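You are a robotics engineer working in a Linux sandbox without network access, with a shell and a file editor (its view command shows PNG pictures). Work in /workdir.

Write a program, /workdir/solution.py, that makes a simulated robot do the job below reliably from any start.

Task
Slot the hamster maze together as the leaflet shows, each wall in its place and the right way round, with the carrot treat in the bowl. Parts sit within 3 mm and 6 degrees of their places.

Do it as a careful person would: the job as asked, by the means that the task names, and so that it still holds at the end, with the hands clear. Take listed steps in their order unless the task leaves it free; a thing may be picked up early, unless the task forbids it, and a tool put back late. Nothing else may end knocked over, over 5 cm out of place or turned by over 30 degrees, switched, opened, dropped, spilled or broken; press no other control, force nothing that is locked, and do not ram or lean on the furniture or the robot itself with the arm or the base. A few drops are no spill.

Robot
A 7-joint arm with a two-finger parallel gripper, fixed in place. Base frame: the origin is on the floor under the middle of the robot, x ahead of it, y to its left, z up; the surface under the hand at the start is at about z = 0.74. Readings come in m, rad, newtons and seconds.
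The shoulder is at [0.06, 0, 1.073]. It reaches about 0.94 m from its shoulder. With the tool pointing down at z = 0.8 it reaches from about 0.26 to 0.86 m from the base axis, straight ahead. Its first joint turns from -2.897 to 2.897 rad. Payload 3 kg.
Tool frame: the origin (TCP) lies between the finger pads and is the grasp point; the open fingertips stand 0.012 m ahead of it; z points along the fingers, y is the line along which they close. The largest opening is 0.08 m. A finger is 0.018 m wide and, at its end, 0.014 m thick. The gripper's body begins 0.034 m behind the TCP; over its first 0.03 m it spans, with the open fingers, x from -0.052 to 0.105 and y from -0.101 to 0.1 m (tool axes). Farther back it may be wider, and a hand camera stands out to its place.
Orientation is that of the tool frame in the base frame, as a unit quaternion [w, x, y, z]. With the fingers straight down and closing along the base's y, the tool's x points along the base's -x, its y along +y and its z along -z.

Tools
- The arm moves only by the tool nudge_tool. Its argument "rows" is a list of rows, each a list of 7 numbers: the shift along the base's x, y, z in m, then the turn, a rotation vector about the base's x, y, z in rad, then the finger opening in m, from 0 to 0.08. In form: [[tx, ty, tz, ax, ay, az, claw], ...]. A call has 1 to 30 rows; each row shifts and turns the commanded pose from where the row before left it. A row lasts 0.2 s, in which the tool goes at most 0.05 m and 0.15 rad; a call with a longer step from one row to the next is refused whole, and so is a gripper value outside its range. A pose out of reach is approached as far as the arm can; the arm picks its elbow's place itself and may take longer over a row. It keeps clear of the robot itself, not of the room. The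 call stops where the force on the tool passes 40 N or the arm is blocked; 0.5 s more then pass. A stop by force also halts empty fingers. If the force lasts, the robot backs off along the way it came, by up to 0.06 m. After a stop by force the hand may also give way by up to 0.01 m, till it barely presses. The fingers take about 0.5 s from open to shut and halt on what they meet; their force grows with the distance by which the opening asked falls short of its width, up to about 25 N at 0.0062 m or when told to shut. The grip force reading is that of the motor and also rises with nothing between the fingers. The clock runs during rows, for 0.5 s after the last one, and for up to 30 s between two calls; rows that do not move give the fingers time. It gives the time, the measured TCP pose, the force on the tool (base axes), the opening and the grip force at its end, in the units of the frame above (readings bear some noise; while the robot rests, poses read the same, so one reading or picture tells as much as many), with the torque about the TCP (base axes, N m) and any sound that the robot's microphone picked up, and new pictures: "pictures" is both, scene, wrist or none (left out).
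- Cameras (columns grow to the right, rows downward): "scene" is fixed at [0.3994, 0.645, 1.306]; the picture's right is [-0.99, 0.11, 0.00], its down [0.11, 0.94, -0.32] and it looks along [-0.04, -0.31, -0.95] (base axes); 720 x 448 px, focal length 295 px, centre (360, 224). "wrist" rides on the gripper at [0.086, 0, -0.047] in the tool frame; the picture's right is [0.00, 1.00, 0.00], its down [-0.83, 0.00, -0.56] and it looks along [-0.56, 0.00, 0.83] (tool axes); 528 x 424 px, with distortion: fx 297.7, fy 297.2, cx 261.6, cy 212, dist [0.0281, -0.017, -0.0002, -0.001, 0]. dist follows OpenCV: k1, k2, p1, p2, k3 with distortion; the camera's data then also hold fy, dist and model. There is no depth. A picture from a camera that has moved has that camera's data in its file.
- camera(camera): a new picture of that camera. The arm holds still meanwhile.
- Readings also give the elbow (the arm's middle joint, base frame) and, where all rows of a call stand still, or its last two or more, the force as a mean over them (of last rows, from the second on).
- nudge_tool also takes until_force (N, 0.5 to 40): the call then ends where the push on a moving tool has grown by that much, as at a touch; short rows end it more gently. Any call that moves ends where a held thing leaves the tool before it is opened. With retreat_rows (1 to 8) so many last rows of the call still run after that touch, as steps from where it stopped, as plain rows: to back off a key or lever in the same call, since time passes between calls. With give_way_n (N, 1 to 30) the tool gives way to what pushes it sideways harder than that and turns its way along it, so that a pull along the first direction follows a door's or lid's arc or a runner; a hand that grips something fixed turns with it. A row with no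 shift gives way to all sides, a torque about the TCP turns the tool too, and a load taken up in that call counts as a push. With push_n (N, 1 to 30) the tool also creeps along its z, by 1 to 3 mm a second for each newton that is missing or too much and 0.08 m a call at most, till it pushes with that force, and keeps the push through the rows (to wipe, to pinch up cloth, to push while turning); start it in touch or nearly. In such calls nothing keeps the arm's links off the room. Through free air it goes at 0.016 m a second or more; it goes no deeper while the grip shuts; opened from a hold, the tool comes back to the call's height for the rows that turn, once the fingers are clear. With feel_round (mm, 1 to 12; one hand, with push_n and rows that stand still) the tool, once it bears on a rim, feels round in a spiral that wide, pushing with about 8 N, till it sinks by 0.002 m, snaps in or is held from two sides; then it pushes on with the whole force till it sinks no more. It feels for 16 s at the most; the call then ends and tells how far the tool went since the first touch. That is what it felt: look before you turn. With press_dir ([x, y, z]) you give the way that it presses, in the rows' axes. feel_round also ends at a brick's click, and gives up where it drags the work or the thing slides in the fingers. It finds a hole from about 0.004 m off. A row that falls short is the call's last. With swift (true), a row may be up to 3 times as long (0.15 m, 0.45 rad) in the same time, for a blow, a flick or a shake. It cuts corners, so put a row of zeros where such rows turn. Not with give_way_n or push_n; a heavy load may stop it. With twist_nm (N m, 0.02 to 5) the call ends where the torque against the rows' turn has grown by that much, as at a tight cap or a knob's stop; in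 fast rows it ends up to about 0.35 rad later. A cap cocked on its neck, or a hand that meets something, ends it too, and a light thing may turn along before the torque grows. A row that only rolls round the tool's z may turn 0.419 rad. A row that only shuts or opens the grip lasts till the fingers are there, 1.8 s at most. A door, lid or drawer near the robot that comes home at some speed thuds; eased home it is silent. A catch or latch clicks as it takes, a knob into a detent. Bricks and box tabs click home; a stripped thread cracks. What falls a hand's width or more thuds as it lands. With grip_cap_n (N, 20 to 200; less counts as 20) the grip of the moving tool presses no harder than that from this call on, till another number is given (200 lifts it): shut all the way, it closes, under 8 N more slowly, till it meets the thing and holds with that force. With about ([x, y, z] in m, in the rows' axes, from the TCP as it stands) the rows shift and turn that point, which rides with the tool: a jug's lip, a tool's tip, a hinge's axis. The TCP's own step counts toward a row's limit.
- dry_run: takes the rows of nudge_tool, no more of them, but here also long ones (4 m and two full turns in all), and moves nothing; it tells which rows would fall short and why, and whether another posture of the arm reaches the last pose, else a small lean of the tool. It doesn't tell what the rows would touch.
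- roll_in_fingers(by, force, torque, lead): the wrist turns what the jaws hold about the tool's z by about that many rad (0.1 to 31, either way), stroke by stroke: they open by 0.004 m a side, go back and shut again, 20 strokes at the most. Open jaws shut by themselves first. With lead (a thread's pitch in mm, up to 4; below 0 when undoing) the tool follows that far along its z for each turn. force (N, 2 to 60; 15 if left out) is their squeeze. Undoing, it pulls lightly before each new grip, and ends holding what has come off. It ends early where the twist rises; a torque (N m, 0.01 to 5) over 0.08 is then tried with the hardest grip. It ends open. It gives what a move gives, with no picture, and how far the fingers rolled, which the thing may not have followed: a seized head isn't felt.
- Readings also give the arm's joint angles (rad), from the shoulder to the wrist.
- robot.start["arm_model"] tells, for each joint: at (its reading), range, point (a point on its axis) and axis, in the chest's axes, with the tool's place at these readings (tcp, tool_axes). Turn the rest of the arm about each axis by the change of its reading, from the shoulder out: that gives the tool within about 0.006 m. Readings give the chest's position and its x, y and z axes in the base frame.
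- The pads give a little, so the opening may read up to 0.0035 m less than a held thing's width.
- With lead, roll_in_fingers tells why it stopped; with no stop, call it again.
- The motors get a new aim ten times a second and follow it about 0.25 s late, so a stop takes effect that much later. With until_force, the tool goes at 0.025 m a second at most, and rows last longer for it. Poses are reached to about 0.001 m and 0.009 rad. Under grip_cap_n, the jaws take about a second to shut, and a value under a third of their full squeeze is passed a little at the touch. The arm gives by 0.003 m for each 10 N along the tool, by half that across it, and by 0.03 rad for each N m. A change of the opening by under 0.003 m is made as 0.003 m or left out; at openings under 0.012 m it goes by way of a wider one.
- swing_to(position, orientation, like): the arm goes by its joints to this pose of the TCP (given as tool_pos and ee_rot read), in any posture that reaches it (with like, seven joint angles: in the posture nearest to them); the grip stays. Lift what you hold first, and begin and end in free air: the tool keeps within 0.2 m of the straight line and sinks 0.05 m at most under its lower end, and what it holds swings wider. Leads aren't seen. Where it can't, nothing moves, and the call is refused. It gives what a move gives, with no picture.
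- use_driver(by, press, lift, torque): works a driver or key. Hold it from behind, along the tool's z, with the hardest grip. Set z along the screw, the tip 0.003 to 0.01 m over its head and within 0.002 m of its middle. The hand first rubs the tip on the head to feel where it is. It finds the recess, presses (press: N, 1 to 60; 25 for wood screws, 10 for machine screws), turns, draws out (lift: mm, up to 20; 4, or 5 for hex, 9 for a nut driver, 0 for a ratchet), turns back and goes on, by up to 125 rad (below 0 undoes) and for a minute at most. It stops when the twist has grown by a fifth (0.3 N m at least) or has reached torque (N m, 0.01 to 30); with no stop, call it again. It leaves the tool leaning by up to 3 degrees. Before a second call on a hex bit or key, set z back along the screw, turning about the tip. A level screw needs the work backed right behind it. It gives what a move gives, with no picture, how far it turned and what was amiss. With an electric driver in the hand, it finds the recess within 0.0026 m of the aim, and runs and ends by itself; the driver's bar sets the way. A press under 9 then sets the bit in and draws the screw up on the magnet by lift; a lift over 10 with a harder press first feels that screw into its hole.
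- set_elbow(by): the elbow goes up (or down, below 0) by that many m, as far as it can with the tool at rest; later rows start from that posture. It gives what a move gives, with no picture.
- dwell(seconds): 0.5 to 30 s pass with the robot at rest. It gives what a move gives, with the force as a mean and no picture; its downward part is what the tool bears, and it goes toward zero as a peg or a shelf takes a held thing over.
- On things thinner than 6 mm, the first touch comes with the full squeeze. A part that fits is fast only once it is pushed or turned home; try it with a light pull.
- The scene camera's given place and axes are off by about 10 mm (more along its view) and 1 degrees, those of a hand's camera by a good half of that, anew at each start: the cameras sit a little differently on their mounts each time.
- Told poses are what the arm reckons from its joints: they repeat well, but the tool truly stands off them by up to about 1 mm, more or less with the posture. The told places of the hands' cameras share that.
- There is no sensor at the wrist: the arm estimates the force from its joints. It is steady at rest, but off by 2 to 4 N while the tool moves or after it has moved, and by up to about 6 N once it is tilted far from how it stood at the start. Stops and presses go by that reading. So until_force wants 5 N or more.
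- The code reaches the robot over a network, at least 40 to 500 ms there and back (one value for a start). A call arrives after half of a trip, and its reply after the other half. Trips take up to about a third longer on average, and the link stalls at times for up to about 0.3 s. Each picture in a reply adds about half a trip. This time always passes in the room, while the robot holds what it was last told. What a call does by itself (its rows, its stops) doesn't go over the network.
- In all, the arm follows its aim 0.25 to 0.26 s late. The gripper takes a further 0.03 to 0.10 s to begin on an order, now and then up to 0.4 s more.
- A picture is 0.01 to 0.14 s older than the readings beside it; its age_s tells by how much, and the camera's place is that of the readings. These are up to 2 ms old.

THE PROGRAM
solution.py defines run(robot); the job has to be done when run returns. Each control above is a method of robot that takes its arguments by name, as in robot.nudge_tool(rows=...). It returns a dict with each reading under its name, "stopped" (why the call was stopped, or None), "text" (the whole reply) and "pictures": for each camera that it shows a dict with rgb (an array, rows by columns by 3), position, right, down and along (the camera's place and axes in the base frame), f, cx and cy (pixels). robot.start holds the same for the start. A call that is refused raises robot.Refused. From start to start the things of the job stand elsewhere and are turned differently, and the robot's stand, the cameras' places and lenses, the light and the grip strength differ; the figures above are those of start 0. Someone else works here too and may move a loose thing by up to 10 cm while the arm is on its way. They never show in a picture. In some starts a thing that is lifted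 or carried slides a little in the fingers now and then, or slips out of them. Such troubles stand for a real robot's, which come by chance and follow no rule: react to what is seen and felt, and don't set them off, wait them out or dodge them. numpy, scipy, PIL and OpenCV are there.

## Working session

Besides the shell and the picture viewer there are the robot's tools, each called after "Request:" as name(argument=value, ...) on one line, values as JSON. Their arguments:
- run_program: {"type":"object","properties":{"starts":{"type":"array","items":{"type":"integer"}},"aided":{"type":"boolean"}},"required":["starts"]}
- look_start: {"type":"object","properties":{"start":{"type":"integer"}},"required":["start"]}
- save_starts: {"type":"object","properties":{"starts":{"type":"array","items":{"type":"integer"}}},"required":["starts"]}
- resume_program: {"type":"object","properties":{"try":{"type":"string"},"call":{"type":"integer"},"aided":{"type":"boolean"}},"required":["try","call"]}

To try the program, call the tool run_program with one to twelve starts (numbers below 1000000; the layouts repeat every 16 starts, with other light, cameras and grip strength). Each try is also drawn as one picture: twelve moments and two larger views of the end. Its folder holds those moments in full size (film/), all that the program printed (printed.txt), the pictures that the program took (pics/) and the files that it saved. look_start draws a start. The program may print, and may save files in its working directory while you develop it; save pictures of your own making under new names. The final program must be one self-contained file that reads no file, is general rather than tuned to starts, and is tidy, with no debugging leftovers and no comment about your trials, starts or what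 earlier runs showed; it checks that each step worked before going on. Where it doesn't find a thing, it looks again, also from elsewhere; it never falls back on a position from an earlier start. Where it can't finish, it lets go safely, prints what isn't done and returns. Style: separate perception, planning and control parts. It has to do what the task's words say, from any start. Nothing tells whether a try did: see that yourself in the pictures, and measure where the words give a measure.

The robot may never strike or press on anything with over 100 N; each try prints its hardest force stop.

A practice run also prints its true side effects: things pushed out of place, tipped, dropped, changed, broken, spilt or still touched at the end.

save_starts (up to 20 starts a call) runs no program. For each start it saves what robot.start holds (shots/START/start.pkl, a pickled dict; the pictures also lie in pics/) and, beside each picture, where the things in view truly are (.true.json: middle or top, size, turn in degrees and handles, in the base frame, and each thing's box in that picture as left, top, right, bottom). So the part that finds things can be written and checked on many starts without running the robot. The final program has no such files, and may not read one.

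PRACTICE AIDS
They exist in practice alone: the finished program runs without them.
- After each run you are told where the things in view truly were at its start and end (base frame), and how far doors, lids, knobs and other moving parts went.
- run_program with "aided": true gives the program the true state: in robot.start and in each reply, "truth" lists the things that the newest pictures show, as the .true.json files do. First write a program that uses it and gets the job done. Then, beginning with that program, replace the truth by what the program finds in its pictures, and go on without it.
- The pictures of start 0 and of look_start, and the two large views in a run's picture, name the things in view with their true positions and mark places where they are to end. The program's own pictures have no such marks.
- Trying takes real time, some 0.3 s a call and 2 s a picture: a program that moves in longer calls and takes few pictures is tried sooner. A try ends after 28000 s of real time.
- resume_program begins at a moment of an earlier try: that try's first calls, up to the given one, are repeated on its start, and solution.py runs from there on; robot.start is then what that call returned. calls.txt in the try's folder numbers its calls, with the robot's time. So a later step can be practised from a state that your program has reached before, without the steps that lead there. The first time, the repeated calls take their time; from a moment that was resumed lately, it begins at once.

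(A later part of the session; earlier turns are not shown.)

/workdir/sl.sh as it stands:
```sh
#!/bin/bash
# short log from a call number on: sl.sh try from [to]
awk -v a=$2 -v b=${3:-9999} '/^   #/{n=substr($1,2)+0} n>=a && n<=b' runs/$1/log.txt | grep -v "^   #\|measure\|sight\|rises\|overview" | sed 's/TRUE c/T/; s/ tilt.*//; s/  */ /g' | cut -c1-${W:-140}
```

Request:
run_program(starts=[0,2,4,7,9,10,11,12,14], aided=true)

```text
start 0: the program ran to its end; ended at 2036 s after 688 calls; force stops 12, the hardest at 51 N; side effects: none; picture: runs/060_start0/film.png
truly, at the start (base frame, m): green long wall middle [0.317, 0.566, 0.79], turned -45.0 degrees; yellow long wall middle [0.388, 0.637, 0.79], turned -45.0 degrees; blue long wall middle [0.282, 0.531, 0.79], turned -45.0 degrees; brown long wall middle [0.353, 0.602, 0.79], turned -45.0 degrees; brown cross wall middle [0.698, 0.193, 0.784], turned -45.0 degrees; red cross wall middle [0.762, 0.129, 0.784], turned -45.0 degrees; white cross wall middle [0.666, 0.225, 0.784], turned -45.0 degrees; pink cross wall middle [0.73, 0.161, 0.784], turned -45.0 degrees; brown cross wall middle [0.793, 0.098, 0.784], turned -45.0 degrees; green marker post middle [0.192, 0.522, 0.809], turned -45.0 degrees; red marker post middle [0.235, 0.479, 0.809], turned -45.0 degrees; treat bowl middle [0.281, 0.344, 0.762], turned 171.0 degrees; carrot treat middle [0.507, 0.158, 0.756], turned -131.0 degrees; hamster maze work board middle [0.5, 0.349, 0.752], turned -45.0 degrees; maze floor middle [0.524, 0.344, 0.757], turned -45.0 degrees
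truly, at the end (base frame, m): green long wall middle [0.471, 0.297, 0.794], turned -47.0 degrees; yellow long wall middle [0.515, 0.338, 0.794], turned -47.0 degrees; blue long wall middle [0.558, 0.379, 0.794], turned -47.0 degrees; brown long wall middle [0.602, 0.42, 0.794], turned -47.0 degrees; brown cross wall middle [0.454, 0.447, 0.8], turned -47.0 degrees; red cross wall middle [0.495, 0.403, 0.8], turned -47.0 degrees; white cross wall middle [0.536, 0.359, 0.8], turned -47.0 degrees; pink cross wall middle [0.577, 0.315, 0.8], turned -47.0 degrees; brown cross wall middle [0.45, 0.442, 0.837], turned 136.0 degrees; green marker post middle [0.202, 0.54, 0.809], turned -46.0 degrees; red marker post middle [0.243, 0.498, 0.81], turned -35.0 degrees; treat bowl middle [0.554, 0.252, 0.766], turned 160.0 degrees; carrot treat middle [0.554, 0.253, 0.765], turned -137.0 degrees; maze floor middle [0.528, 0.351, 0.757], turned -47.0 degrees; hamster maze work board middle [0.505, 0.359, 0.752], turned -46.0 degrees; leaflet middle [0.764, 0.547, 0.873], turned -47.0 degrees
s limit at 40 N (the readings are from after the stop); the commanded pose is now the measured one)
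#511 brown cross wall: the arm was stopped on its way (stopped in row 16: the force on the tool passed its limit at 40 N (the readings are from after the stop); the commanded pose is now the measured one)
#524 brown cross wall: the arm was stopped on its way (stopped in row 17: the force on the tool passed its limit at 51 N (the readings are from after the stop); the commanded pose is now the measured one)
#540 brown cross wall: the fingers met something at the brown cross wall
#553 brown cross wall: the arm was stopped on its way (stopped in row 16: the force on the tool passed its limit at 40 N (the readings are from after the stop); the commanded pose is now the measured one)
#566 brown cross wall: the arm was stopped on its way (stopped in row 16: the force on the tool passed its limit at 40 N (the readings are from after the stop); the commanded pose is now the measured one)
#578 brown cross wall: the arm was stopped on its way (stopped in row 17: the force on the tool passed its limit at 47 N (the readings are from after the stop); the commanded pose is now the measured one)
#592 brown cross wall: the fingers met something at the brown cross wall
#608 brown cross wall: the fingers met something at the brown cross wall
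#621 brown cross wall: the arm was stopped on its way (stopped in row 17: the force on the tool passed its limit at 40 N (the readings are from after the stop); the commanded pose is now the measured one)
#633 brown cross wall: the arm was stopped on its way (stopped in row 16: the force on the tool passed its limit at 40 N (the readings are from after the stop); the commanded pose is now the measured one)
#646 brown cross wall: the arm was stopped on its way (stopped in row 17: the force on the tool passed its limit at 40 N (the readings are from after the stop); the commanded pose is now the measured one)
#660 brown cross wall: the arm was stopped on its way (stopped in row 16: the force on the tool passed its limit at 40 N (the readings are from after the stop); the commanded pose is now the measured one)
#674 brown cross wall: the arm was stopped on its way (stopped in row 17: the force on the tool passed its limit at 40 N (the readings are from after the stop); the commanded pose is now the measured one)
#688 Not in place: brown cross wall, red post, green post.
calls [27, 25, 96, 39, 18, 19, 26, 119, 21, 21, 253] pics 220 real 3331

start 2: the program ran to its end; ended at 1461 s after 600 calls; force stops 1, the hardest at 40 N; side effects: none; picture: runs/060_start2/film.png
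truly, at the start (base frame, m): green long wall middle [0.575, 0.176, 0.79], turned -90.0 degrees; yellow long wall middle [0.675, 0.176, 0.79], turned -90.0 degrees; blue long wall middle [0.525, 0.176, 0.79], turned -90.0 degrees; brown long wall middle [0.625, 0.176, 0.79], turned -90.0 degrees; brown cross wall middle [0.58, -0.357, 0.784], turned -90.0 degrees; red cross wall middle [0.58, -0.447, 0.784], turned -90.0 degrees; white cross wall middle [0.58, -0.312, 0.784], turned -90.0 degrees; pink cross wall middle [0.58, -0.402, 0.784], turned -90.0 degrees; brown cross wall middle [0.58, -0.492, 0.784], turned -90.0 degrees; green marker post middle [0.455, 0.233, 0.809], turned -90.0 degrees; red marker post middle [0.455, 0.173, 0.809], turned -90.0 degrees; treat bowl middle [0.369, 0.029, 0.753], turned -140.0 degrees; carrot treat middle [0.403, -0.283, 0.756], turned -6.0 degrees; maze floor middle [0.564, -0.127, 0.757], turned -90.0 degrees; hamster maze work board middle [0.55, -0.107, 0.752], turned -90.0 degrees
truly, at the end (base frame, m): green long wall middle [0.483, -0.125, 0.794], turned -90.0 degrees; yellow long wall middle [0.543, -0.125, 0.794], turned -90.0 degrees; blue long wall middle [0.603, -0.125, 0.794], turned -90.0 degrees; brown long wall middle [0.663, -0.125, 0.794], turned -90.0 degrees; brown cross wall middle [0.573, -0.005, 0.8], turned -90.0 degrees; red cross wall middle [0.574, -0.065, 0.8], turned -90.0 degrees; white cross wall middle [0.573, -0.125, 0.8], turned -90.0 degrees; pink cross wall middle [0.573, -0.185, 0.8], turned -90.0 degrees; brown cross wall middle [0.573, -0.245, 0.8], turned -90.0 degrees; green marker post middle [0.454, 0.236, 0.809], turned -90.0 degrees; red marker post middle [0.453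, 0.175, 0.809], turned -90.0 degrees; treat bowl middle [0.513, -0.215, 0.766], turned -140.0 degrees; carrot treat middle [0.514, -0.214, 0.765], turned -6.0 degrees; maze floor middle [0.562, -0.125, 0.757], turned -90.0 degrees; hamster maze work board middle [0.548, -0.105, 0.752], turned -90.0 degrees; leaflet middle [0.888, -0.159, 0.873], turned -100.0 degrees
#112 brown long wall: LET GO at [-284.3   63.3  183.5]
#178 green long wall: LET GO at [-302.2    9.   141.6]
#275 yellow long wall: LET GO at [-126.2   36.6  187.1]
#325 yellow long wall: the yellow long wall stood in the way of a finger
#402 red cross wall: LET GO at [121.1  13.  176.2]
#473 brown cross wall: LET GO at [228.1  13.3 123.3]
#487 brown cross wall: the fingers met something at the brown cross wall
#566 brown cross wall: LET GO at [364.   14.6 132.3]
#600 The maze is complete.
calls [29, 25, 24, 66, 96, 101, 27, 71, 69, 24, 42] pics 193 real 2411

start 4: the program ran to its end; ended at 1707 s after 668 calls; force stops 0; side effects: none; picture: runs/060_start4/film.png
truly, at the start (base frame, m): green long wall middle [0.459, 0.496, 0.79], turned -45.0 degrees; yellow long wall middle [0.53, 0.566, 0.79], turned -45.0 degrees; blue long wall middle [0.424, 0.46, 0.79], turned -45.0 degrees; brown long wall middle [0.494, 0.531, 0.79], turned -45.0 degrees; brown cross wall middle [0.839, 0.122, 0.784], turned -45.0 degrees; red cross wall middle [0.903, 0.059, 0.784], turned -45.0 degrees; white cross wall middle [0.808, 0.154, 0.784], turned -45.0 degrees; pink cross wall middle [0.871, 0.091, 0.784], turned -45.0 degrees; brown cross wall middle [0.935, 0.027, 0.784], turned -45.0 degrees; green marker post middle [0.334, 0.451, 0.809], turned -45.0 degrees; red marker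 post middle [0.376, 0.409, 0.809], turned -45.0 degrees; treat bowl middle [0.453, 0.305, 0.762], turned -140.0 degrees; carrot treat middle [0.733, 0.112, 0.756], turned -51.0 degrees; maze floor middle [0.665, 0.274, 0.757], turned -45.0 degrees; hamster maze work board middle [0.641, 0.278, 0.752], turned -45.0 degrees
truly, at the end (base frame, m): green long wall middle [0.604, 0.223, 0.794], turned -45.0 degrees; yellow long wall middle [0.647, 0.265, 0.794], turned -45.0 degrees; blue long wall middle [0.69, 0.307, 0.794], turned -45.0 degrees; brown long wall middle [0.732, 0.349, 0.794], turned -45.0 degrees; brown cross wall middle [0.923, 0.224, 0.765], turned -175.0 degrees; red cross wall middle [0.627, 0.329, 0.8], turned -46.0 degrees; white cross wall middle [0.668, 0.286, 0.8], turned -46.0 degrees; pink cross wall middle [0.865, 0.094, 0.784], turned -45.0 degrees; brown cross wall middle [0.928, 0.029, 0.784], turned -45.0 degrees; green marker post middle [0.33, 0.457, 0.809], turned -45.0 degrees; red marker post middle [0.372, 0.414, 0.809], turned -45.0 degrees; treat bowl middle [0.689, 0.179, 0.766], turned -78.0 degrees; carrot treat middle [0.689, 0.179, 0.765], turned -45.0 degrees; maze floor middle [0.66, 0.278, 0.757], turned -45.0 degrees; hamster maze work board middle [0.636, 0.282, 0.752], turned -45.0 degrees; leaflet middle [0.888, 0.498, 0.873], turned -39.0 degrees
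#96 blue long wall: LET GO at [-88.    7.1 183.5]
#168 brown long wall: LET GO at [-303.3   62.3  146.9]
#231 yellow long wall: LET GO at [-284.3  109.5  185.6]
#322 white cross wall: the fingers met something at the white cross wall
#407 red cross wall: LET GO at [183.7   5.9 170.2]
#463 brown cross wall: LET GO at [202.5  12.2 176.1]
#479 brown cross wall: the brown cross wall is not in the fingers
#542 brown cross wall: the brown cross wall can't be reached
#552 brown cross wall: the brown cross wall can't be reached
#562 brown cross wall: the brown cross wall can't be reached
#572 brown cross wall: the brown cross wall can't be reached
#582 brown cross wall: the brown cross wall can't be reached
#593 brown cross wall: the brown cross wall can't be reached
#604 brown cross wall: the brown cross wall can't be reached
#614 brown cross wall: the brown cross wall can't be reached
#625 brown cross wall: the brown cross wall can't be reached
#635 brown cross wall: the brown cross wall can't be reached
#645 brown cross wall: the brown cross wall can't be reached
#656 brown cross wall: the brown cross wall can't be reached
#668 Not in place: brown cross wall, pink cross wall, brown cross wall, red post, green post.
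calls [33, 25, 78, 42, 20, 94, 57, 82, 213] pics 222 real 2573

start 7: the program ran to its end; ended at 975 s after 519 calls; force stops 0; side effects: none; picture: runs/060_start7/film.png
truly, at the start (base frame, m): green long wall middle [0.388, 0.566, 0.79], turned -45.0 degrees; yellow long wall middle [0.459, 0.637, 0.79], turned -45.0 degrees; blue long wall middle [0.353, 0.531, 0.79], turned -45.0 degrees; brown long wall middle [0.424, 0.602, 0.79], turned -45.0 degrees; brown cross wall middle [0.769, 0.193, 0.784], turned -45.0 degrees; red cross wall middle [0.832, 0.129, 0.784], turned -45.0 degrees; white cross wall middle [0.737, 0.225, 0.784], turned -45.0 degrees; pink cross wall middle [0.8, 0.161, 0.784], turned -45.0 degrees; brown cross wall middle [0.864, 0.098, 0.784], turned -45.0 degrees; green marker post middle [0.263, 0.522, 0.809], turned -45.0 degrees; red marker post middle [0.305, 0.479, 0.809], turned -45.0 degrees; treat bowl middle [0.35, 0.445, 0.762], turned 90.0 degrees; carrot treat middle [0.618, 0.075, 0.756], turned -4.0 degrees; maze floor middle [0.595, 0.344, 0.757], turned -45.0 degrees; hamster maze work board middle [0.571, 0.349, 0.752], turned -45.0 degrees
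truly, at the end (base frame, m): green long wall middle [0.539, 0.289, 0.794], turned -45.0 degrees; yellow long wall middle [0.582, 0.331, 0.794], turned -45.0 degrees; blue long wall middle [0.624, 0.374, 0.794], turned -45.0 degrees; brown long wall middle [0.666, 0.417, 0.794], turned -45.0 degrees; brown cross wall middle [0.518, 0.438, 0.8], turned -45.0 degrees; red cross wall middle [0.561, 0.395, 0.8], turned -45.0 degrees; white cross wall middle [0.603, 0.353, 0.8], turned -45.0 degrees; pink cross wall middle [0.645, 0.31, 0.8], turned -45.0 degrees; brown cross wall middle [0.688, 0.268, 0.8], turned -45.0 degrees; green marker post middle [0.263, 0.522, 0.809], turned -45.0 degrees; red marker post middle [0.306, 0.48, 0.809], turned -45.0 degrees; treat bowl middle [0.624, 0.247, 0.766], turned -15.0 degrees; carrot treat middle [0.626, 0.246, 0.765], turned 41.0 degrees; maze floor middle [0.595, 0.345, 0.757], turned -45.0 degrees; hamster maze work board middle [0.571, 0.349, 0.752], turned -45.0 degrees; leaflet middle [0.807, 0.573, 0.873], turned -41.0 degrees
#91 blue long wall: LET GO at [-115.8    4.3  181.7]
#170 brown long wall: LET GO at [-297.8   64.9  183.2]
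#262 yellow long wall: LET GO at [-127.2   33.4  188.3]
#339 white cross wall: LET GO at [185.4  15.8 115. ]
#380 red cross wall: LET GO at [319.2  16.9 161.9]
#421 brown cross wall: LET GO at [230.3  15.  166.9]
#484 brown cross wall: LET GO at [365.2 -34.8 131.4]
#519 The maze is complete.
calls [30, 25, 82, 72, 21, 72, 46, 41, 42, 21, 43] pics 169 real 1503

start 9: the program ran to its end; ended at 753 s after 364 calls; force stops 1, the hardest at 40 N; side effects: none; picture: runs/060_start9/film.png
truly, at the start (base frame, m): green long wall middle [0.317, 0.566, 0.79], turned -45.0 degrees; yellow long wall middle [0.388, 0.637, 0.79], turned -45.0 degrees; blue long wall middle [0.282, 0.531, 0.79], turned -45.0 degrees; brown long wall middle [0.353, 0.602, 0.79], turned -45.0 degrees; brown cross wall middle [0.698, 0.193, 0.784], turned -45.0 degrees; red cross wall middle [0.762, 0.129, 0.784], turned -45.0 degrees; white cross wall middle [0.666, 0.225, 0.784], turned -45.0 degrees; pink cross wall middle [0.73, 0.161, 0.784], turned -45.0 degrees; brown cross wall middle [0.793, 0.098, 0.784], turned -45.0 degrees; green marker post middle [0.192, 0.522, 0.809], turned -45.0 degrees; red marker post middle [0.235, 0.479, 0.809], turned -45.0 degrees; treat bowl middle [0.286, 0.403, 0.762], turned -91.0 degrees; carrot treat middle [0.572, 0.018, 0.747], turned -101.0 degrees
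truly, at the end (base frame, m): green long wall middle [0.468, 0.289, 0.794], turned -45.0 degrees; yellow long wall middle [0.511, 0.331, 0.794], turned -45.0 degrees; blue long wall middle [0.553, 0.374, 0.794], turned -45.0 degrees; brown long wall middle [0.596, 0.416, 0.794], turned -45.0 degrees; brown cross wall middle [0.448, 0.437, 0.8], turned -45.0 degrees; red cross wall middle [0.49, 0.395, 0.8], turned -45.0 degrees; white cross wall middle [0.532, 0.353, 0.8], turned -45.0 degrees; pink cross wall middle [0.575, 0.31, 0.8], turned -45.0 degrees; brown cross wall middle [0.617, 0.268, 0.8], turned -45.0 degrees; green marker post middle [0.193, 0.522, 0.809], turned -45.0 degrees; red marker post middle [0.235, 0.48, 0.809], turned -45.0 degrees; treat bowl middle [0.553, 0.246, 0.766], turned -91.0 degrees; carrot treat middle [0.553, 0.247, 0.765], turned 128.0 degrees; maze floor middle [0.524, 0.345, 0.757], turned -45.0 degrees; hamster maze work board middle [0.5, 0.349, 0.752], turned -45.0 degrees; leaflet middle [0.733, 0.601, 0.873], turned -33.0 degrees
#91 blue long wall: LET GO at [-267.   -40.9  176.7]
#206 white cross wall: LET GO at [188.4   6.7 111.6]
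#286 brown cross wall: LET GO at [228.7  10.8 136.3]
#364 The maze is complete.
calls [27, 28, 53, 20, 20, 21, 64, 21, 43, 22, 21] pics 125 real 1361

start 10: the program ran to its end; ended at 1315 s after 601 calls; force stops 0; side effects: none; picture: runs/060_start10/film.png
truly, at the start (base frame, m): green long wall middle [0.353, 0.531, 0.79], turned -45.0 degrees; yellow long wall middle [0.424, 0.602, 0.79], turned -45.0 degrees; blue long wall middle [0.317, 0.496, 0.79], turned -45.0 degrees; brown long wall middle [0.388, 0.566, 0.79], turned -45.0 degrees; brown cross wall middle [0.733, 0.158, 0.784], turned -45.0 degrees; red cross wall middle [0.797, 0.094, 0.784], turned -45.0 degrees; white cross wall middle [0.701, 0.189, 0.784], turned -45.0 degrees; pink cross wall middle [0.765, 0.126, 0.784], turned -45.0 degrees; brown cross wall middle [0.829, 0.062, 0.784], turned -45.0 degrees; green marker post middle [0.228, 0.486, 0.809], turned -45.0 degrees; red marker post middle [0.27, 0.444, 0.809], turned -45.0 degrees; treat bowl middle [0.335, 0.339, 0.762], turned -148.0 degrees; carrot treat middle [0.53, 0.091, 0.756], turned -59.0 degrees; hamster maze work board middle [0.535, 0.313, 0.752], turned -45.0 degrees; maze floor middle [0.559, 0.309, 0.757], turned -45.0 degrees
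truly, at the end (base frame, m): green long wall middle [0.492, 0.265, 0.794], turned -45.0 degrees; yellow long wall middle [0.534, 0.307, 0.794], turned -45.0 degrees; blue long wall middle [0.577, 0.349, 0.794], turned -45.0 degrees; brown long wall middle [0.619, 0.392, 0.794], turned -45.0 degrees; brown cross wall middle [0.471, 0.414, 0.8], turned -45.0 degrees; red cross wall middle [0.513, 0.371, 0.8], turned -45.0 degrees; white cross wall middle [0.555, 0.328, 0.8], turned -45.0 degrees; pink cross wall middle [0.597, 0.286, 0.8], turned -45.0 degrees; brown cross wall middle [0.64, 0.243, 0.8], turned -45.0 degrees; green marker post middle [0.228, 0.487, 0.809], turned -46.0 degrees; red marker post middle [0.27, 0.444, 0.809], turned -46.0 degrees; treat bowl middle [0.575, 0.223, 0.766], turned -163.0 degrees; carrot treat middle [0.573, 0.225, 0.765], turned -43.0 degrees; maze floor middle [0.547, 0.321, 0.757], turned -45.0 degrees; hamster maze work board middle [0.535, 0.313, 0.752], turned -45.0 degrees; leaflet middle [0.793, 0.509, 0.873], turned -35.0 degrees
#89 blue long wall: LET GO at [-263.6  -43.1  169.5]
#112 blue long wall: the robot refused a call (it found no way there; nothing moved)
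#114 blue long wall: the robot refused a call (it found no way there; nothing moved)
#271 yellow long wall: LET GO at [-291.6  102.2  186.6]
#442 brown cross wall: LET GO at [229.4   9.4 108.5]
#518 brown cross wall: LET GO at [153.2  11.  175.6]
#599 The maze is complete.
calls [27, 25, 140, 24, 21, 115, 31, 25, 51, 25, 90] pics 162 real 1862

start 11: the program ran to its end; ended at 2219 s after 837 calls; force stops 0; side effects: none; picture: runs/060_start11/film.png
truly, at the start (base frame, m): green long wall middle [0.317, 0.566, 0.79], turned -45.0 degrees; yellow long wall middle [0.388, 0.637, 0.79], turned -45.0 degrees; blue long wall middle [0.282, 0.531, 0.79], turned -45.0 degrees; brown long wall middle [0.353, 0.602, 0.79], turned -45.0 degrees; brown cross wall middle [0.698, 0.193, 0.784], turned -45.0 degrees; red cross wall middle [0.762, 0.129, 0.784], turned -45.0 degrees; white cross wall middle [0.666, 0.225, 0.784], turned -45.0 degrees; pink cross wall middle [0.73, 0.161, 0.784], turned -45.0 degrees; brown cross wall middle [0.793, 0.098, 0.784], turned -45.0 degrees; green marker post middle [0.192, 0.522, 0.809], turned -45.0 degrees; red marker post middle [0.235, 0.479, 0.809], turned -45.0 degrees; treat bowl middle [0.256, 0.433, 0.762], turned -34.0 degrees; carrot treat middle [0.477, 0.153, 0.756], turned -30.0 degrees
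truly, at the end (base frame, m): green long wall middle [0.467, 0.289, 0.794], turned -45.0 degrees; yellow long wall middle [0.51, 0.331, 0.794], turned -45.0 degrees; blue long wall middle [0.552, 0.373, 0.794], turned -45.0 degrees; brown long wall middle [0.595, 0.416, 0.794], turned -45.0 degrees; brown cross wall middle [0.447, 0.437, 0.8], turned -45.0 degrees; red cross wall middle [0.489, 0.395, 0.8], turned -45.0 degrees; white cross wall middle [0.531, 0.353, 0.8], turned -45.0 degrees; pink cross wall middle [0.573, 0.31, 0.8], turned -45.0 degrees; brown cross wall middle [0.802, 0.074, 0.758], turned 135.0 degrees; green marker post middle [0.192, 0.522, 0.809], turned -45.0 degrees; red marker post middle [0.234, 0.48, 0.809], turned -45.0 degrees; treat bowl middle [0.552, 0.245, 0.766], turned -140.0 degrees; carrot treat middle [0.553, 0.246, 0.765], turned -46.0 degrees; maze floor middle [0.523, 0.344, 0.757], turned -45.0 degrees; hamster maze work board middle [0.499, 0.349, 0.752], turned -45.0 degrees; leaflet middle [0.767, 0.503, 0.873], turned -40.0 degrees
#100 blue long wall: LET GO at [-263.5  -33.3  143.7]
#206 green long wall: LET GO at [-303.7    9.1  122.7]
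#320 white cross wall: LET GO at [187.1   8.3 117.6]
#441 red cross wall: LET GO at [321.1  14.9 174.6]
#497 brown cross wall: LET GO at [232.5  11.8 171.7]
#566 pink cross wall: LET GO at [274.7  16.1 133.8]
#605 brown cross wall: LET GO at [361.2  15.6 173.9]
#837 Not in place: brown cross wall, red post, green post.
calls [35, 27, 90, 20, 89, 21, 126, 56, 69, 39, 240] pics 260 real 3406

start 12: the program ran to its end; ended at 1440 s after 640 calls; force stops 0; side effects: none; picture: runs/060_start12/film.png
truly, at the start (base frame, m): green long wall middle [0.353, 0.602, 0.79], turned -45.0 degrees; yellow long wall middle [0.424, 0.672, 0.79], turned -45.0 degrees; blue long wall middle [0.317, 0.566, 0.79], turned -45.0 degrees; brown long wall middle [0.388, 0.637, 0.79], turned -45.0 degrees; brown cross wall middle [0.733, 0.228, 0.784], turned -45.0 degrees; red cross wall middle [0.797, 0.165, 0.784], turned -45.0 degrees; white cross wall middle [0.701, 0.26, 0.784], turned -45.0 degrees; pink cross wall middle [0.765, 0.197, 0.784], turned -45.0 degrees; brown cross wall middle [0.829, 0.133, 0.784], turned -45.0 degrees; green marker post middle [0.228, 0.557, 0.809], turned -45.0 degrees; red marker post middle [0.27, 0.515, 0.809], turned -45.0 degrees; treat bowl middle [0.329, 0.421, 0.762], turned -71.0 degrees; carrot treat middle [0.537, 0.176, 0.756], turned 49.0 degrees; maze floor middle [0.559, 0.38, 0.757], turned -45.0 degrees
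truly, at the end (base frame, m): green long wall middle [0.503, 0.324, 0.794], turned -45.0 degrees; yellow long wall middle [0.545, 0.367, 0.794], turned -45.0 degrees; blue long wall middle [0.588, 0.409, 0.794], turned -45.0 degrees; brown long wall middle [0.63, 0.452, 0.794], turned -45.0 degrees; brown cross wall middle [0.482, 0.473, 0.8], turned 135.0 degrees; red cross wall middle [0.524, 0.431, 0.8], turned -45.0 degrees; white cross wall middle [0.566, 0.388, 0.8], turned -45.0 degrees; pink cross wall middle [0.609, 0.345, 0.8], turned -45.0 degrees; brown cross wall middle [0.652, 0.303, 0.8], turned -45.0 degrees; green marker post middle [0.228, 0.557, 0.809], turned -45.0 degrees; red marker post middle [0.27, 0.515, 0.809], turned -45.0 degrees; treat bowl middle [0.588, 0.282, 0.766], turned -76.0 degrees; carrot treat middle [0.588, 0.283, 0.765], turned 45.0 degrees; maze floor middle [0.559, 0.381, 0.757], turned -45.0 degrees; hamster maze work board middle [0.535, 0.384, 0.752], turned -45.0 degrees; leaflet middle [0.772, 0.631, 0.873], turned -48.0 degrees
#100 blue long wall: LET GO at [-246.9  -35.5  182.4]
#171 brown long wall: LET GO at [-302.2   59.2  121. ]
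#230 green long wall: it slipped out of the fingers
#316 red cross wall: LET GO at [318.8  16.9 127.2]
#357 brown cross wall: LET GO at [ 61.6   7.3 175.8]
#440 pink cross wall: LET GO at [274.9  15.5 146.2]
#458 pink cross wall: it slipped out of the fingers
#474 pink cross wall: it slipped out of the fingers
#567 brown cross wall: LET GO at [340.2  15.1 173.5]
#640 The maze is complete.
calls [37, 25, 76, 60, 39, 21, 25, 41, 83, 127, 81] pics 207 real 2324

start 14: the program ran to its end; ended at 701 s after 286 calls; force stops 0; side effects: none; picture: runs/060_start14/film.png
truly, at the start (base frame, m): green long wall middle [0.388, 0.496, 0.79], turned -45.0 degrees; yellow long wall middle [0.459, 0.566, 0.79], turned -45.0 degrees; blue long wall middle [0.353, 0.46, 0.79], turned -45.0 degrees; brown long wall middle [0.424, 0.531, 0.79], turned -45.0 degrees; brown cross wall middle [0.769, 0.122, 0.784], turned -45.0 degrees; red cross wall middle [0.832, 0.059, 0.784], turned -45.0 degrees; white cross wall middle [0.737, 0.154, 0.784], turned -45.0 degrees; pink cross wall middle [0.8, 0.091, 0.784], turned -45.0 degrees; brown cross wall middle [0.864, 0.027, 0.784], turned -45.0 degrees; green marker post middle [0.263, 0.451, 0.809], turned -45.0 degrees; red marker post middle [0.305, 0.409, 0.809], turned -45.0 degrees; treat bowl middle [0.321, 0.338, 0.762], turned -21.0 degrees; carrot treat middle [0.518, 0.069, 0.747], turned 143.0 degrees; maze floor middle [0.595, 0.274, 0.757], turned -45.0 degrees; hamster maze work board middle [0.571, 0.278, 0.752], turned -45.0 degrees
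truly, at the end (base frame, m): green long wall middle [0.539, 0.218, 0.794], turned -45.0 degrees; yellow long wall middle [0.581, 0.26, 0.794], turned -45.0 degrees; blue long wall middle [0.624, 0.303, 0.794], turned -45.0 degrees; brown long wall middle [0.666, 0.345, 0.794], turned -45.0 degrees; brown cross wall middle [0.59, 0.294, 0.835], turned -45.0 degrees; red cross wall middle [0.56, 0.324, 0.8], turned -45.0 degrees; white cross wall middle [0.603, 0.282, 0.8], turned -45.0 degrees; pink cross wall middle [0.8, 0.091, 0.784], turned -45.0 degrees; brown cross wall middle [0.864, 0.027, 0.784], turned -45.0 degrees; green marker post middle [0.263, 0.451, 0.809], turned -45.0 degrees; red marker post middle [0.306, 0.409, 0.809], turned -45.0 degrees; treat bowl middle [0.624, 0.175, 0.766], turned 14.0 degrees; carrot treat middle [0.623, 0.175, 0.765], turned 135.0 degrees; maze floor middle [0.595, 0.274, 0.757], turned -45.0 degrees; hamster maze work board middle [0.571, 0.278, 0.752], turned -45.0 degrees; leaflet middle [0.837, 0.446, 0.873], turned -46.0 degrees
#199 red cross wall: it slipped out of the fingers
#240 brown cross wall: LET GO at [-17.8   4.8 175.9]
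#282 brown cross wall: the brown cross wall was not found
#286 Not in place: brown cross wall, pink cross wall, brown cross wall, red post, green post.
calls [28, 25, 25, 21, 20, 21, 27, 40, 54] pics 102 real 1273
```

```bash
cd /workdir; cp old/solution_plain_052.py solution.py; W=170 ./sl.sh 060_start0 430 530; echo; W=170 ./sl.sh 060_start14 235
```

```text
 confirm pic145 pink cross wall 0.49 c[61.2 8.5 35.1] yaw 89.3 roll -1.2 pitch 0.0 T[61.7 7.5 34.5] yaw -1
== brown cross wall (call 435)
 take c[365. 16.1 19. ] yaw 90.0 roll 0.0 pitch -0.0 hold [ 0. 0. 50.] lean -0 T[364.4 16. 18.6] yaw 0
>> brown cross wall: LET GO at [343.4 17.3 173.6]
 in slot pic148 [365. 22.1 -16. ] 0.16
 in slot pic148 [365. 16.2 -16. ] 0.39
 search pic148 c[311.5 16.8 7.7] yaw 90.2 roll -100.6 pitch -0.8
 locate pic150 0.74 c[313.8 17.7 0.5] yaw 90.1 roll -89.7 pitch -0.1
 found pic150 c[313.8 17.7 0.5] yaw 90.1 roll -89.7 pitch -0.1 T[313.5 17.5 -0.4] yaw 78
 trestle [313.9 17.7 12.5] [ 127.3 -127. -0.5] hold[ -0. -12. 35.] width 70
 locate pic155 0.74 c[-117.6 2.9 72.2] yaw 88.9 roll -89.5 pitch 0.0
 pinch c[-117.6 2.9 72.2] yaw 88.9 roll -89.5 pitch 0.0 T[-117.9 3.3 71.5] yaw -2
>> brown cross wall: the fingers met something at the brown cross wall
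 in slot pic157 [365. 51.1 -16. ] 0.16
 in slot pic157 [365. 16.2 -16. ] 0.39
 search pic157 c[-113.8 3.5 77.4] yaw 91.1 roll -85.5 pitch 2.7
 locate pic159 0.80 c[-117.7 2.9 72.4] yaw 88.9 roll -89.4 pitch 0.1
 found pic159 c[-117.7 2.9 72.4] yaw 88.9 roll -89.4 pitch 0.1 T[-118.6 4. 71.5] yaw -2
 pinch c[-117.7 2.9 72.4] yaw 88.9 roll -89.4 pitch 0.1 T[-118.6 4. 71.5] yaw -2
 in slot pic161 [365. 3.6 -16. ] 0.15
 in slot pic161 [365. 16.2 -16. ] 0.39
 search pic161 c[-117.2 3.1 74.1] yaw 90.7 roll -85.7 pitch 0.2
 locate pic163 0.76 c[-117.8 2.9 72.4] yaw 88.9 roll -89.5 pitch 0.1
 found pic163 c[-117.8 2.9 72.4] yaw 88.9 roll -89.5 pitch 0.1 T[-118.6 4. 71.5] yaw -2
 pinch c[-117.8 2.9 72.4] yaw 88.9 roll -89.5 pitch 0.1 T[-118.6 4. 71.5] yaw -2
 in slot pic165 [365. 17.9 -16. ] 0.13
 in slot pic165 [365. 16.2 -16. ] 0.39
 search pic165 c[-116.2 2.1 73.9] yaw -89.4 roll -95.7 pitch -0.1
 locate pic167 0.77 c[-117.7 2.9 72.5] yaw -91.1 roll 89.5 pitch -0.1
 found pic167 c[-117.7 2.9 72.5] yaw -91.1 roll 89.5 pitch -0.1 T[-118.6 4. 71.5] yaw -2
 pinch c[-117.7 2.9 72.5] yaw -91.1 roll 89.5 pitch -0.1 T[-118.6 4. 71.5] yaw -2
 floor moved [ 0.7 -0.7 0. ] [ 0. 0. -0.9]
 in slot pic169 [365. 52.1 -16. ] 0.16
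 in slot pic169 [365. 16.2 -16. ] 0.39
 search pic169 c[-117.1 3.9 74.2] yaw 90.0 roll 93.8 pitch 1.4
 locate pic171 0.67 c[-118.1 3.1 72.2] yaw 88.8 roll -89.5 pitch 0.1
 found pic171 c[-118.1 3.1 72.2] yaw 88.8 roll -89.5 pitch 0.1 T[-118.6 5.4 71.5] yaw 194
 pinch c[-118.1 3.1 72.2] yaw 88.8 roll -89.5 pitch 0.1 T[-118.6 5.4 71.5] yaw 194

>> brown cross wall: LET GO at [-17.8 4.8 175.9]
 in slot pic85 [230. 20.2 -16. ] 0.42
 in slot pic85 [230. 15.6 -16. ] 0.69
 search pic85 c[ -7.8 8. 104.2] yaw -89.7 roll 149.0 pitch -1.5
 locate pic87 0.46 c[32.3 10.3 68.5] yaw 90.0 roll 90.6 pitch 0.2
 locate pic89 0.34 c[18.8 10.2 68.2] yaw 90.0 roll -92.0 pitch 0.6
 locate pic91 0.62 c[-22.7 9.3 2. ] yaw -90.1 roll -0.6 pitch -0.6
 locate pic93 0.46 c[-18.8 11.6 12.1] yaw 89.1 roll -9.5 pitch 1.8
 locate pic95 0.54 c[234.7 15.1 23.6] yaw 90.0 roll 18.7 pitch 0.2
 locate pic97 0.39 c[180.7 20.6 10.6] yaw -90.0 roll 1.6 pitch -0.2
 locate pic99 0.62 c[-123.6 4.6 24.8] yaw 90.0 roll 31.9 pitch -0.2
 locate pic101 0.43 c[-121. 11. 28.9] yaw 90.0 roll 32.0 pitch -0.0
>> brown cross wall: the brown cross wall was not found
>> Not in place: brown cross wall, pink cross wall, brown cross wall, red post, green post.
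```

```bash
cd /workdir && W=170 ./sl.sh 060_start4 460 545; echo; W=170 ./sl.sh 060_start11 600 700
```

```text
>> brown cross wall: LET GO at [202.5 12.2 176.1]
 in slot pic150 [230. 18.1 -16. ] 0.43
 in slot pic150 [230. 16.2 -16. ] 0.55
 in slot pic153 [230. 18. -16.] 0.36
 found pic153 c[230. 18. 19.] yaw 90.0 roll 0.0 pitch -0.0 T[233.1 18.7 -1.1] yaw -98
 take c[230. 18. 19.] yaw 90.0 roll 0.0 pitch -0.0 hold [-10. 0. 50.] lean -0 T[233.1 18.7 -1.1] yaw -98
>> brown cross wall: the brown cross wall is not in the fingers
 search pic155 c[211.2 14.4 13.1] yaw 89.9 roll -20.3 pitch 0.5
 locate pic157 0.94 c[233.8 18. 0.2] yaw 89.7 roll 89.9 pitch -0.0
 found pic157 c[233.8 18. 0.2] yaw 89.7 roll 89.9 pitch -0.0 T[233.1 18.7 -1.1] yaw -98
 shove c[233.8 18. 0.2] yaw 89.7 roll 89.9 pitch -0.0 to c[234. 54. -0.] yaw 89.7 roll 90.0 pitch -0.0 tool [ 248. -106.1 4.6] [173.8 -0.5 46.6]
 locate pic161 0.91 c[233.2 50.8 0.2] yaw 90.4 roll 89.9 pitch -0.0
 shove c[233.2 50.8 0.2] yaw 90.4 roll 89.9 pitch -0.0 to c[233. 86.8 -0. ] yaw 90.4 roll 90.0 pitch -0.0 tool [249. -73.1 4.6] [-173.8 -0.6 -46.6]
 locate pic165 0.89 c[232. 83.1 0. ] yaw 91.1 roll 89.8 pitch -0.1
 shove c[232. 83.1 0. ] yaw 91.1 roll 89.8 pitch -0.1 to c[231.3 119.1 -0.9] yaw 91.1 roll 90.0 pitch 12.5 tool [249.3 -40.6 4.3] [-173.6 -1.6 -46.5]
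 locate pic169 0.89 c[229.2 115.9 0. ] yaw -87.7 roll -89.9 pitch 0.1
 shove c[229.2 115.9 0. ] yaw -87.7 roll -89.9 pitch 0.1 to c[227.8 151.8 -6.1] yaw -87.7 roll -90.0 pitch -9.5 tool [249.1 -7.5 4.3] [-173.3 -3.4 -46.4]
 locate pic173 0.91 c[223.6 148.6 -0.2] yaw -84.5 roll -90.5 pitch -0.4
>> brown cross wall: the brown cross wall can't be reached

>> brown cross wall: LET GO at [361.2 15.6 173.9]
 in slot pic189 [365. 22.3 -16. ] 0.26
 in slot pic189 [365. 15.6 -16. ] 0.72
 search pic189 c[409.8 6.1 3.8] yaw -92.6 roll -132.4 pitch -6.1
 locate pic191 0.79 c[401.6 15.1 -10.3] yaw 89.9 roll 110.3 pitch -0.1
 found pic191 c[401.6 15.1 -10.3] yaw 89.9 roll 110.3 pitch -0.1 T[402.7 13.8 -11.1] yaw 180
 shove c[401.6 15.1 -10.3] yaw 89.9 roll 110.3 pitch -0.1 to c[365.6 15.1 -0. ] yaw 89.9 roll 90.0 pitch 0.0 tool [449.1 15.1 -11.4] [ 0.1 180. 0. ]
 locate pic195 0.84 c[387.2 14.8 -6.9] yaw -90.1 roll -116.7 pitch 0.1
 shove c[387.2 14.8 -6.9] yaw -90.1 roll -116.7 pitch 0.1 to c[363.2 14.8 -0. ] yaw -90.1 roll -90.0 pitch 0.0 tool [439.1 14.7 -11.4] [ 127.2 -127.3 -0. ]
 locate pic199 0.86 c[387.7 14.7 -7.2] yaw 89.9 roll 116.5 pitch -0.1
 shove c[387.7 14.7 -7.2] yaw 89.9 roll 116.5 pitch -0.1 to c[363.7 14.7 -0. ] yaw 89.9 roll 90.0 pitch 0.0 tool [439.7 14.6 -11.4] [ 127.3 -127.3 -0. ]
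 locate pic203 0.83 c[387.5 13.9 -7.1] yaw -90.1 roll -116.7 pitch 0.1
 shove c[387.5 13.9 -7.1] yaw -90.1 roll -116.7 pitch 0.1 to c[363.5 13.9 -0. ] yaw -90.1 roll -90.0 pitch 0.0 tool [439.4 13.8 -11.4] [ 127.3 -127.3 -0. ]
 locate pic207 0.86 c[387.5 13.7 -7.1] yaw 89.9 roll 116.6 pitch -0.1
 shove c[387.5 13.7 -7.1] yaw 89.9 roll 116.6 pitch -0.1 to c[363.5 13.7 -0. ] yaw 89.9 roll 90.0 pitch -0.0 tool [439.4 13.7 -11.4] [ 127.3 -127.3 -0. ]
 locate pic211 0.86 c[387. 13.1 -6.8] yaw 89.9 roll 116.9 pitch -0.1
 shove c[387. 13.1 -6.8] yaw 89.9 roll 116.9 pitch -0.1 to c[363. 13.1 -0. ] yaw 89.9 roll 90.0 pitch 0.0 tool [438.9 13.1 -11.4] [ 127.2 -127.3 -0. ]
 locate pic215 0.85 c[387.1 12.5 -6.8] yaw -90.1 roll -116.8 pitch 0.1
 shove c[387.1 12.5 -6.8] yaw -90.1 roll -116.8 pitch 0.1 to c[363.1 12.5 -0. ] yaw -90.1 roll -90.0 pitch 0.0 tool [438.9 12.5 -11.4] [ 127.2 -127.3 -0. ]
```

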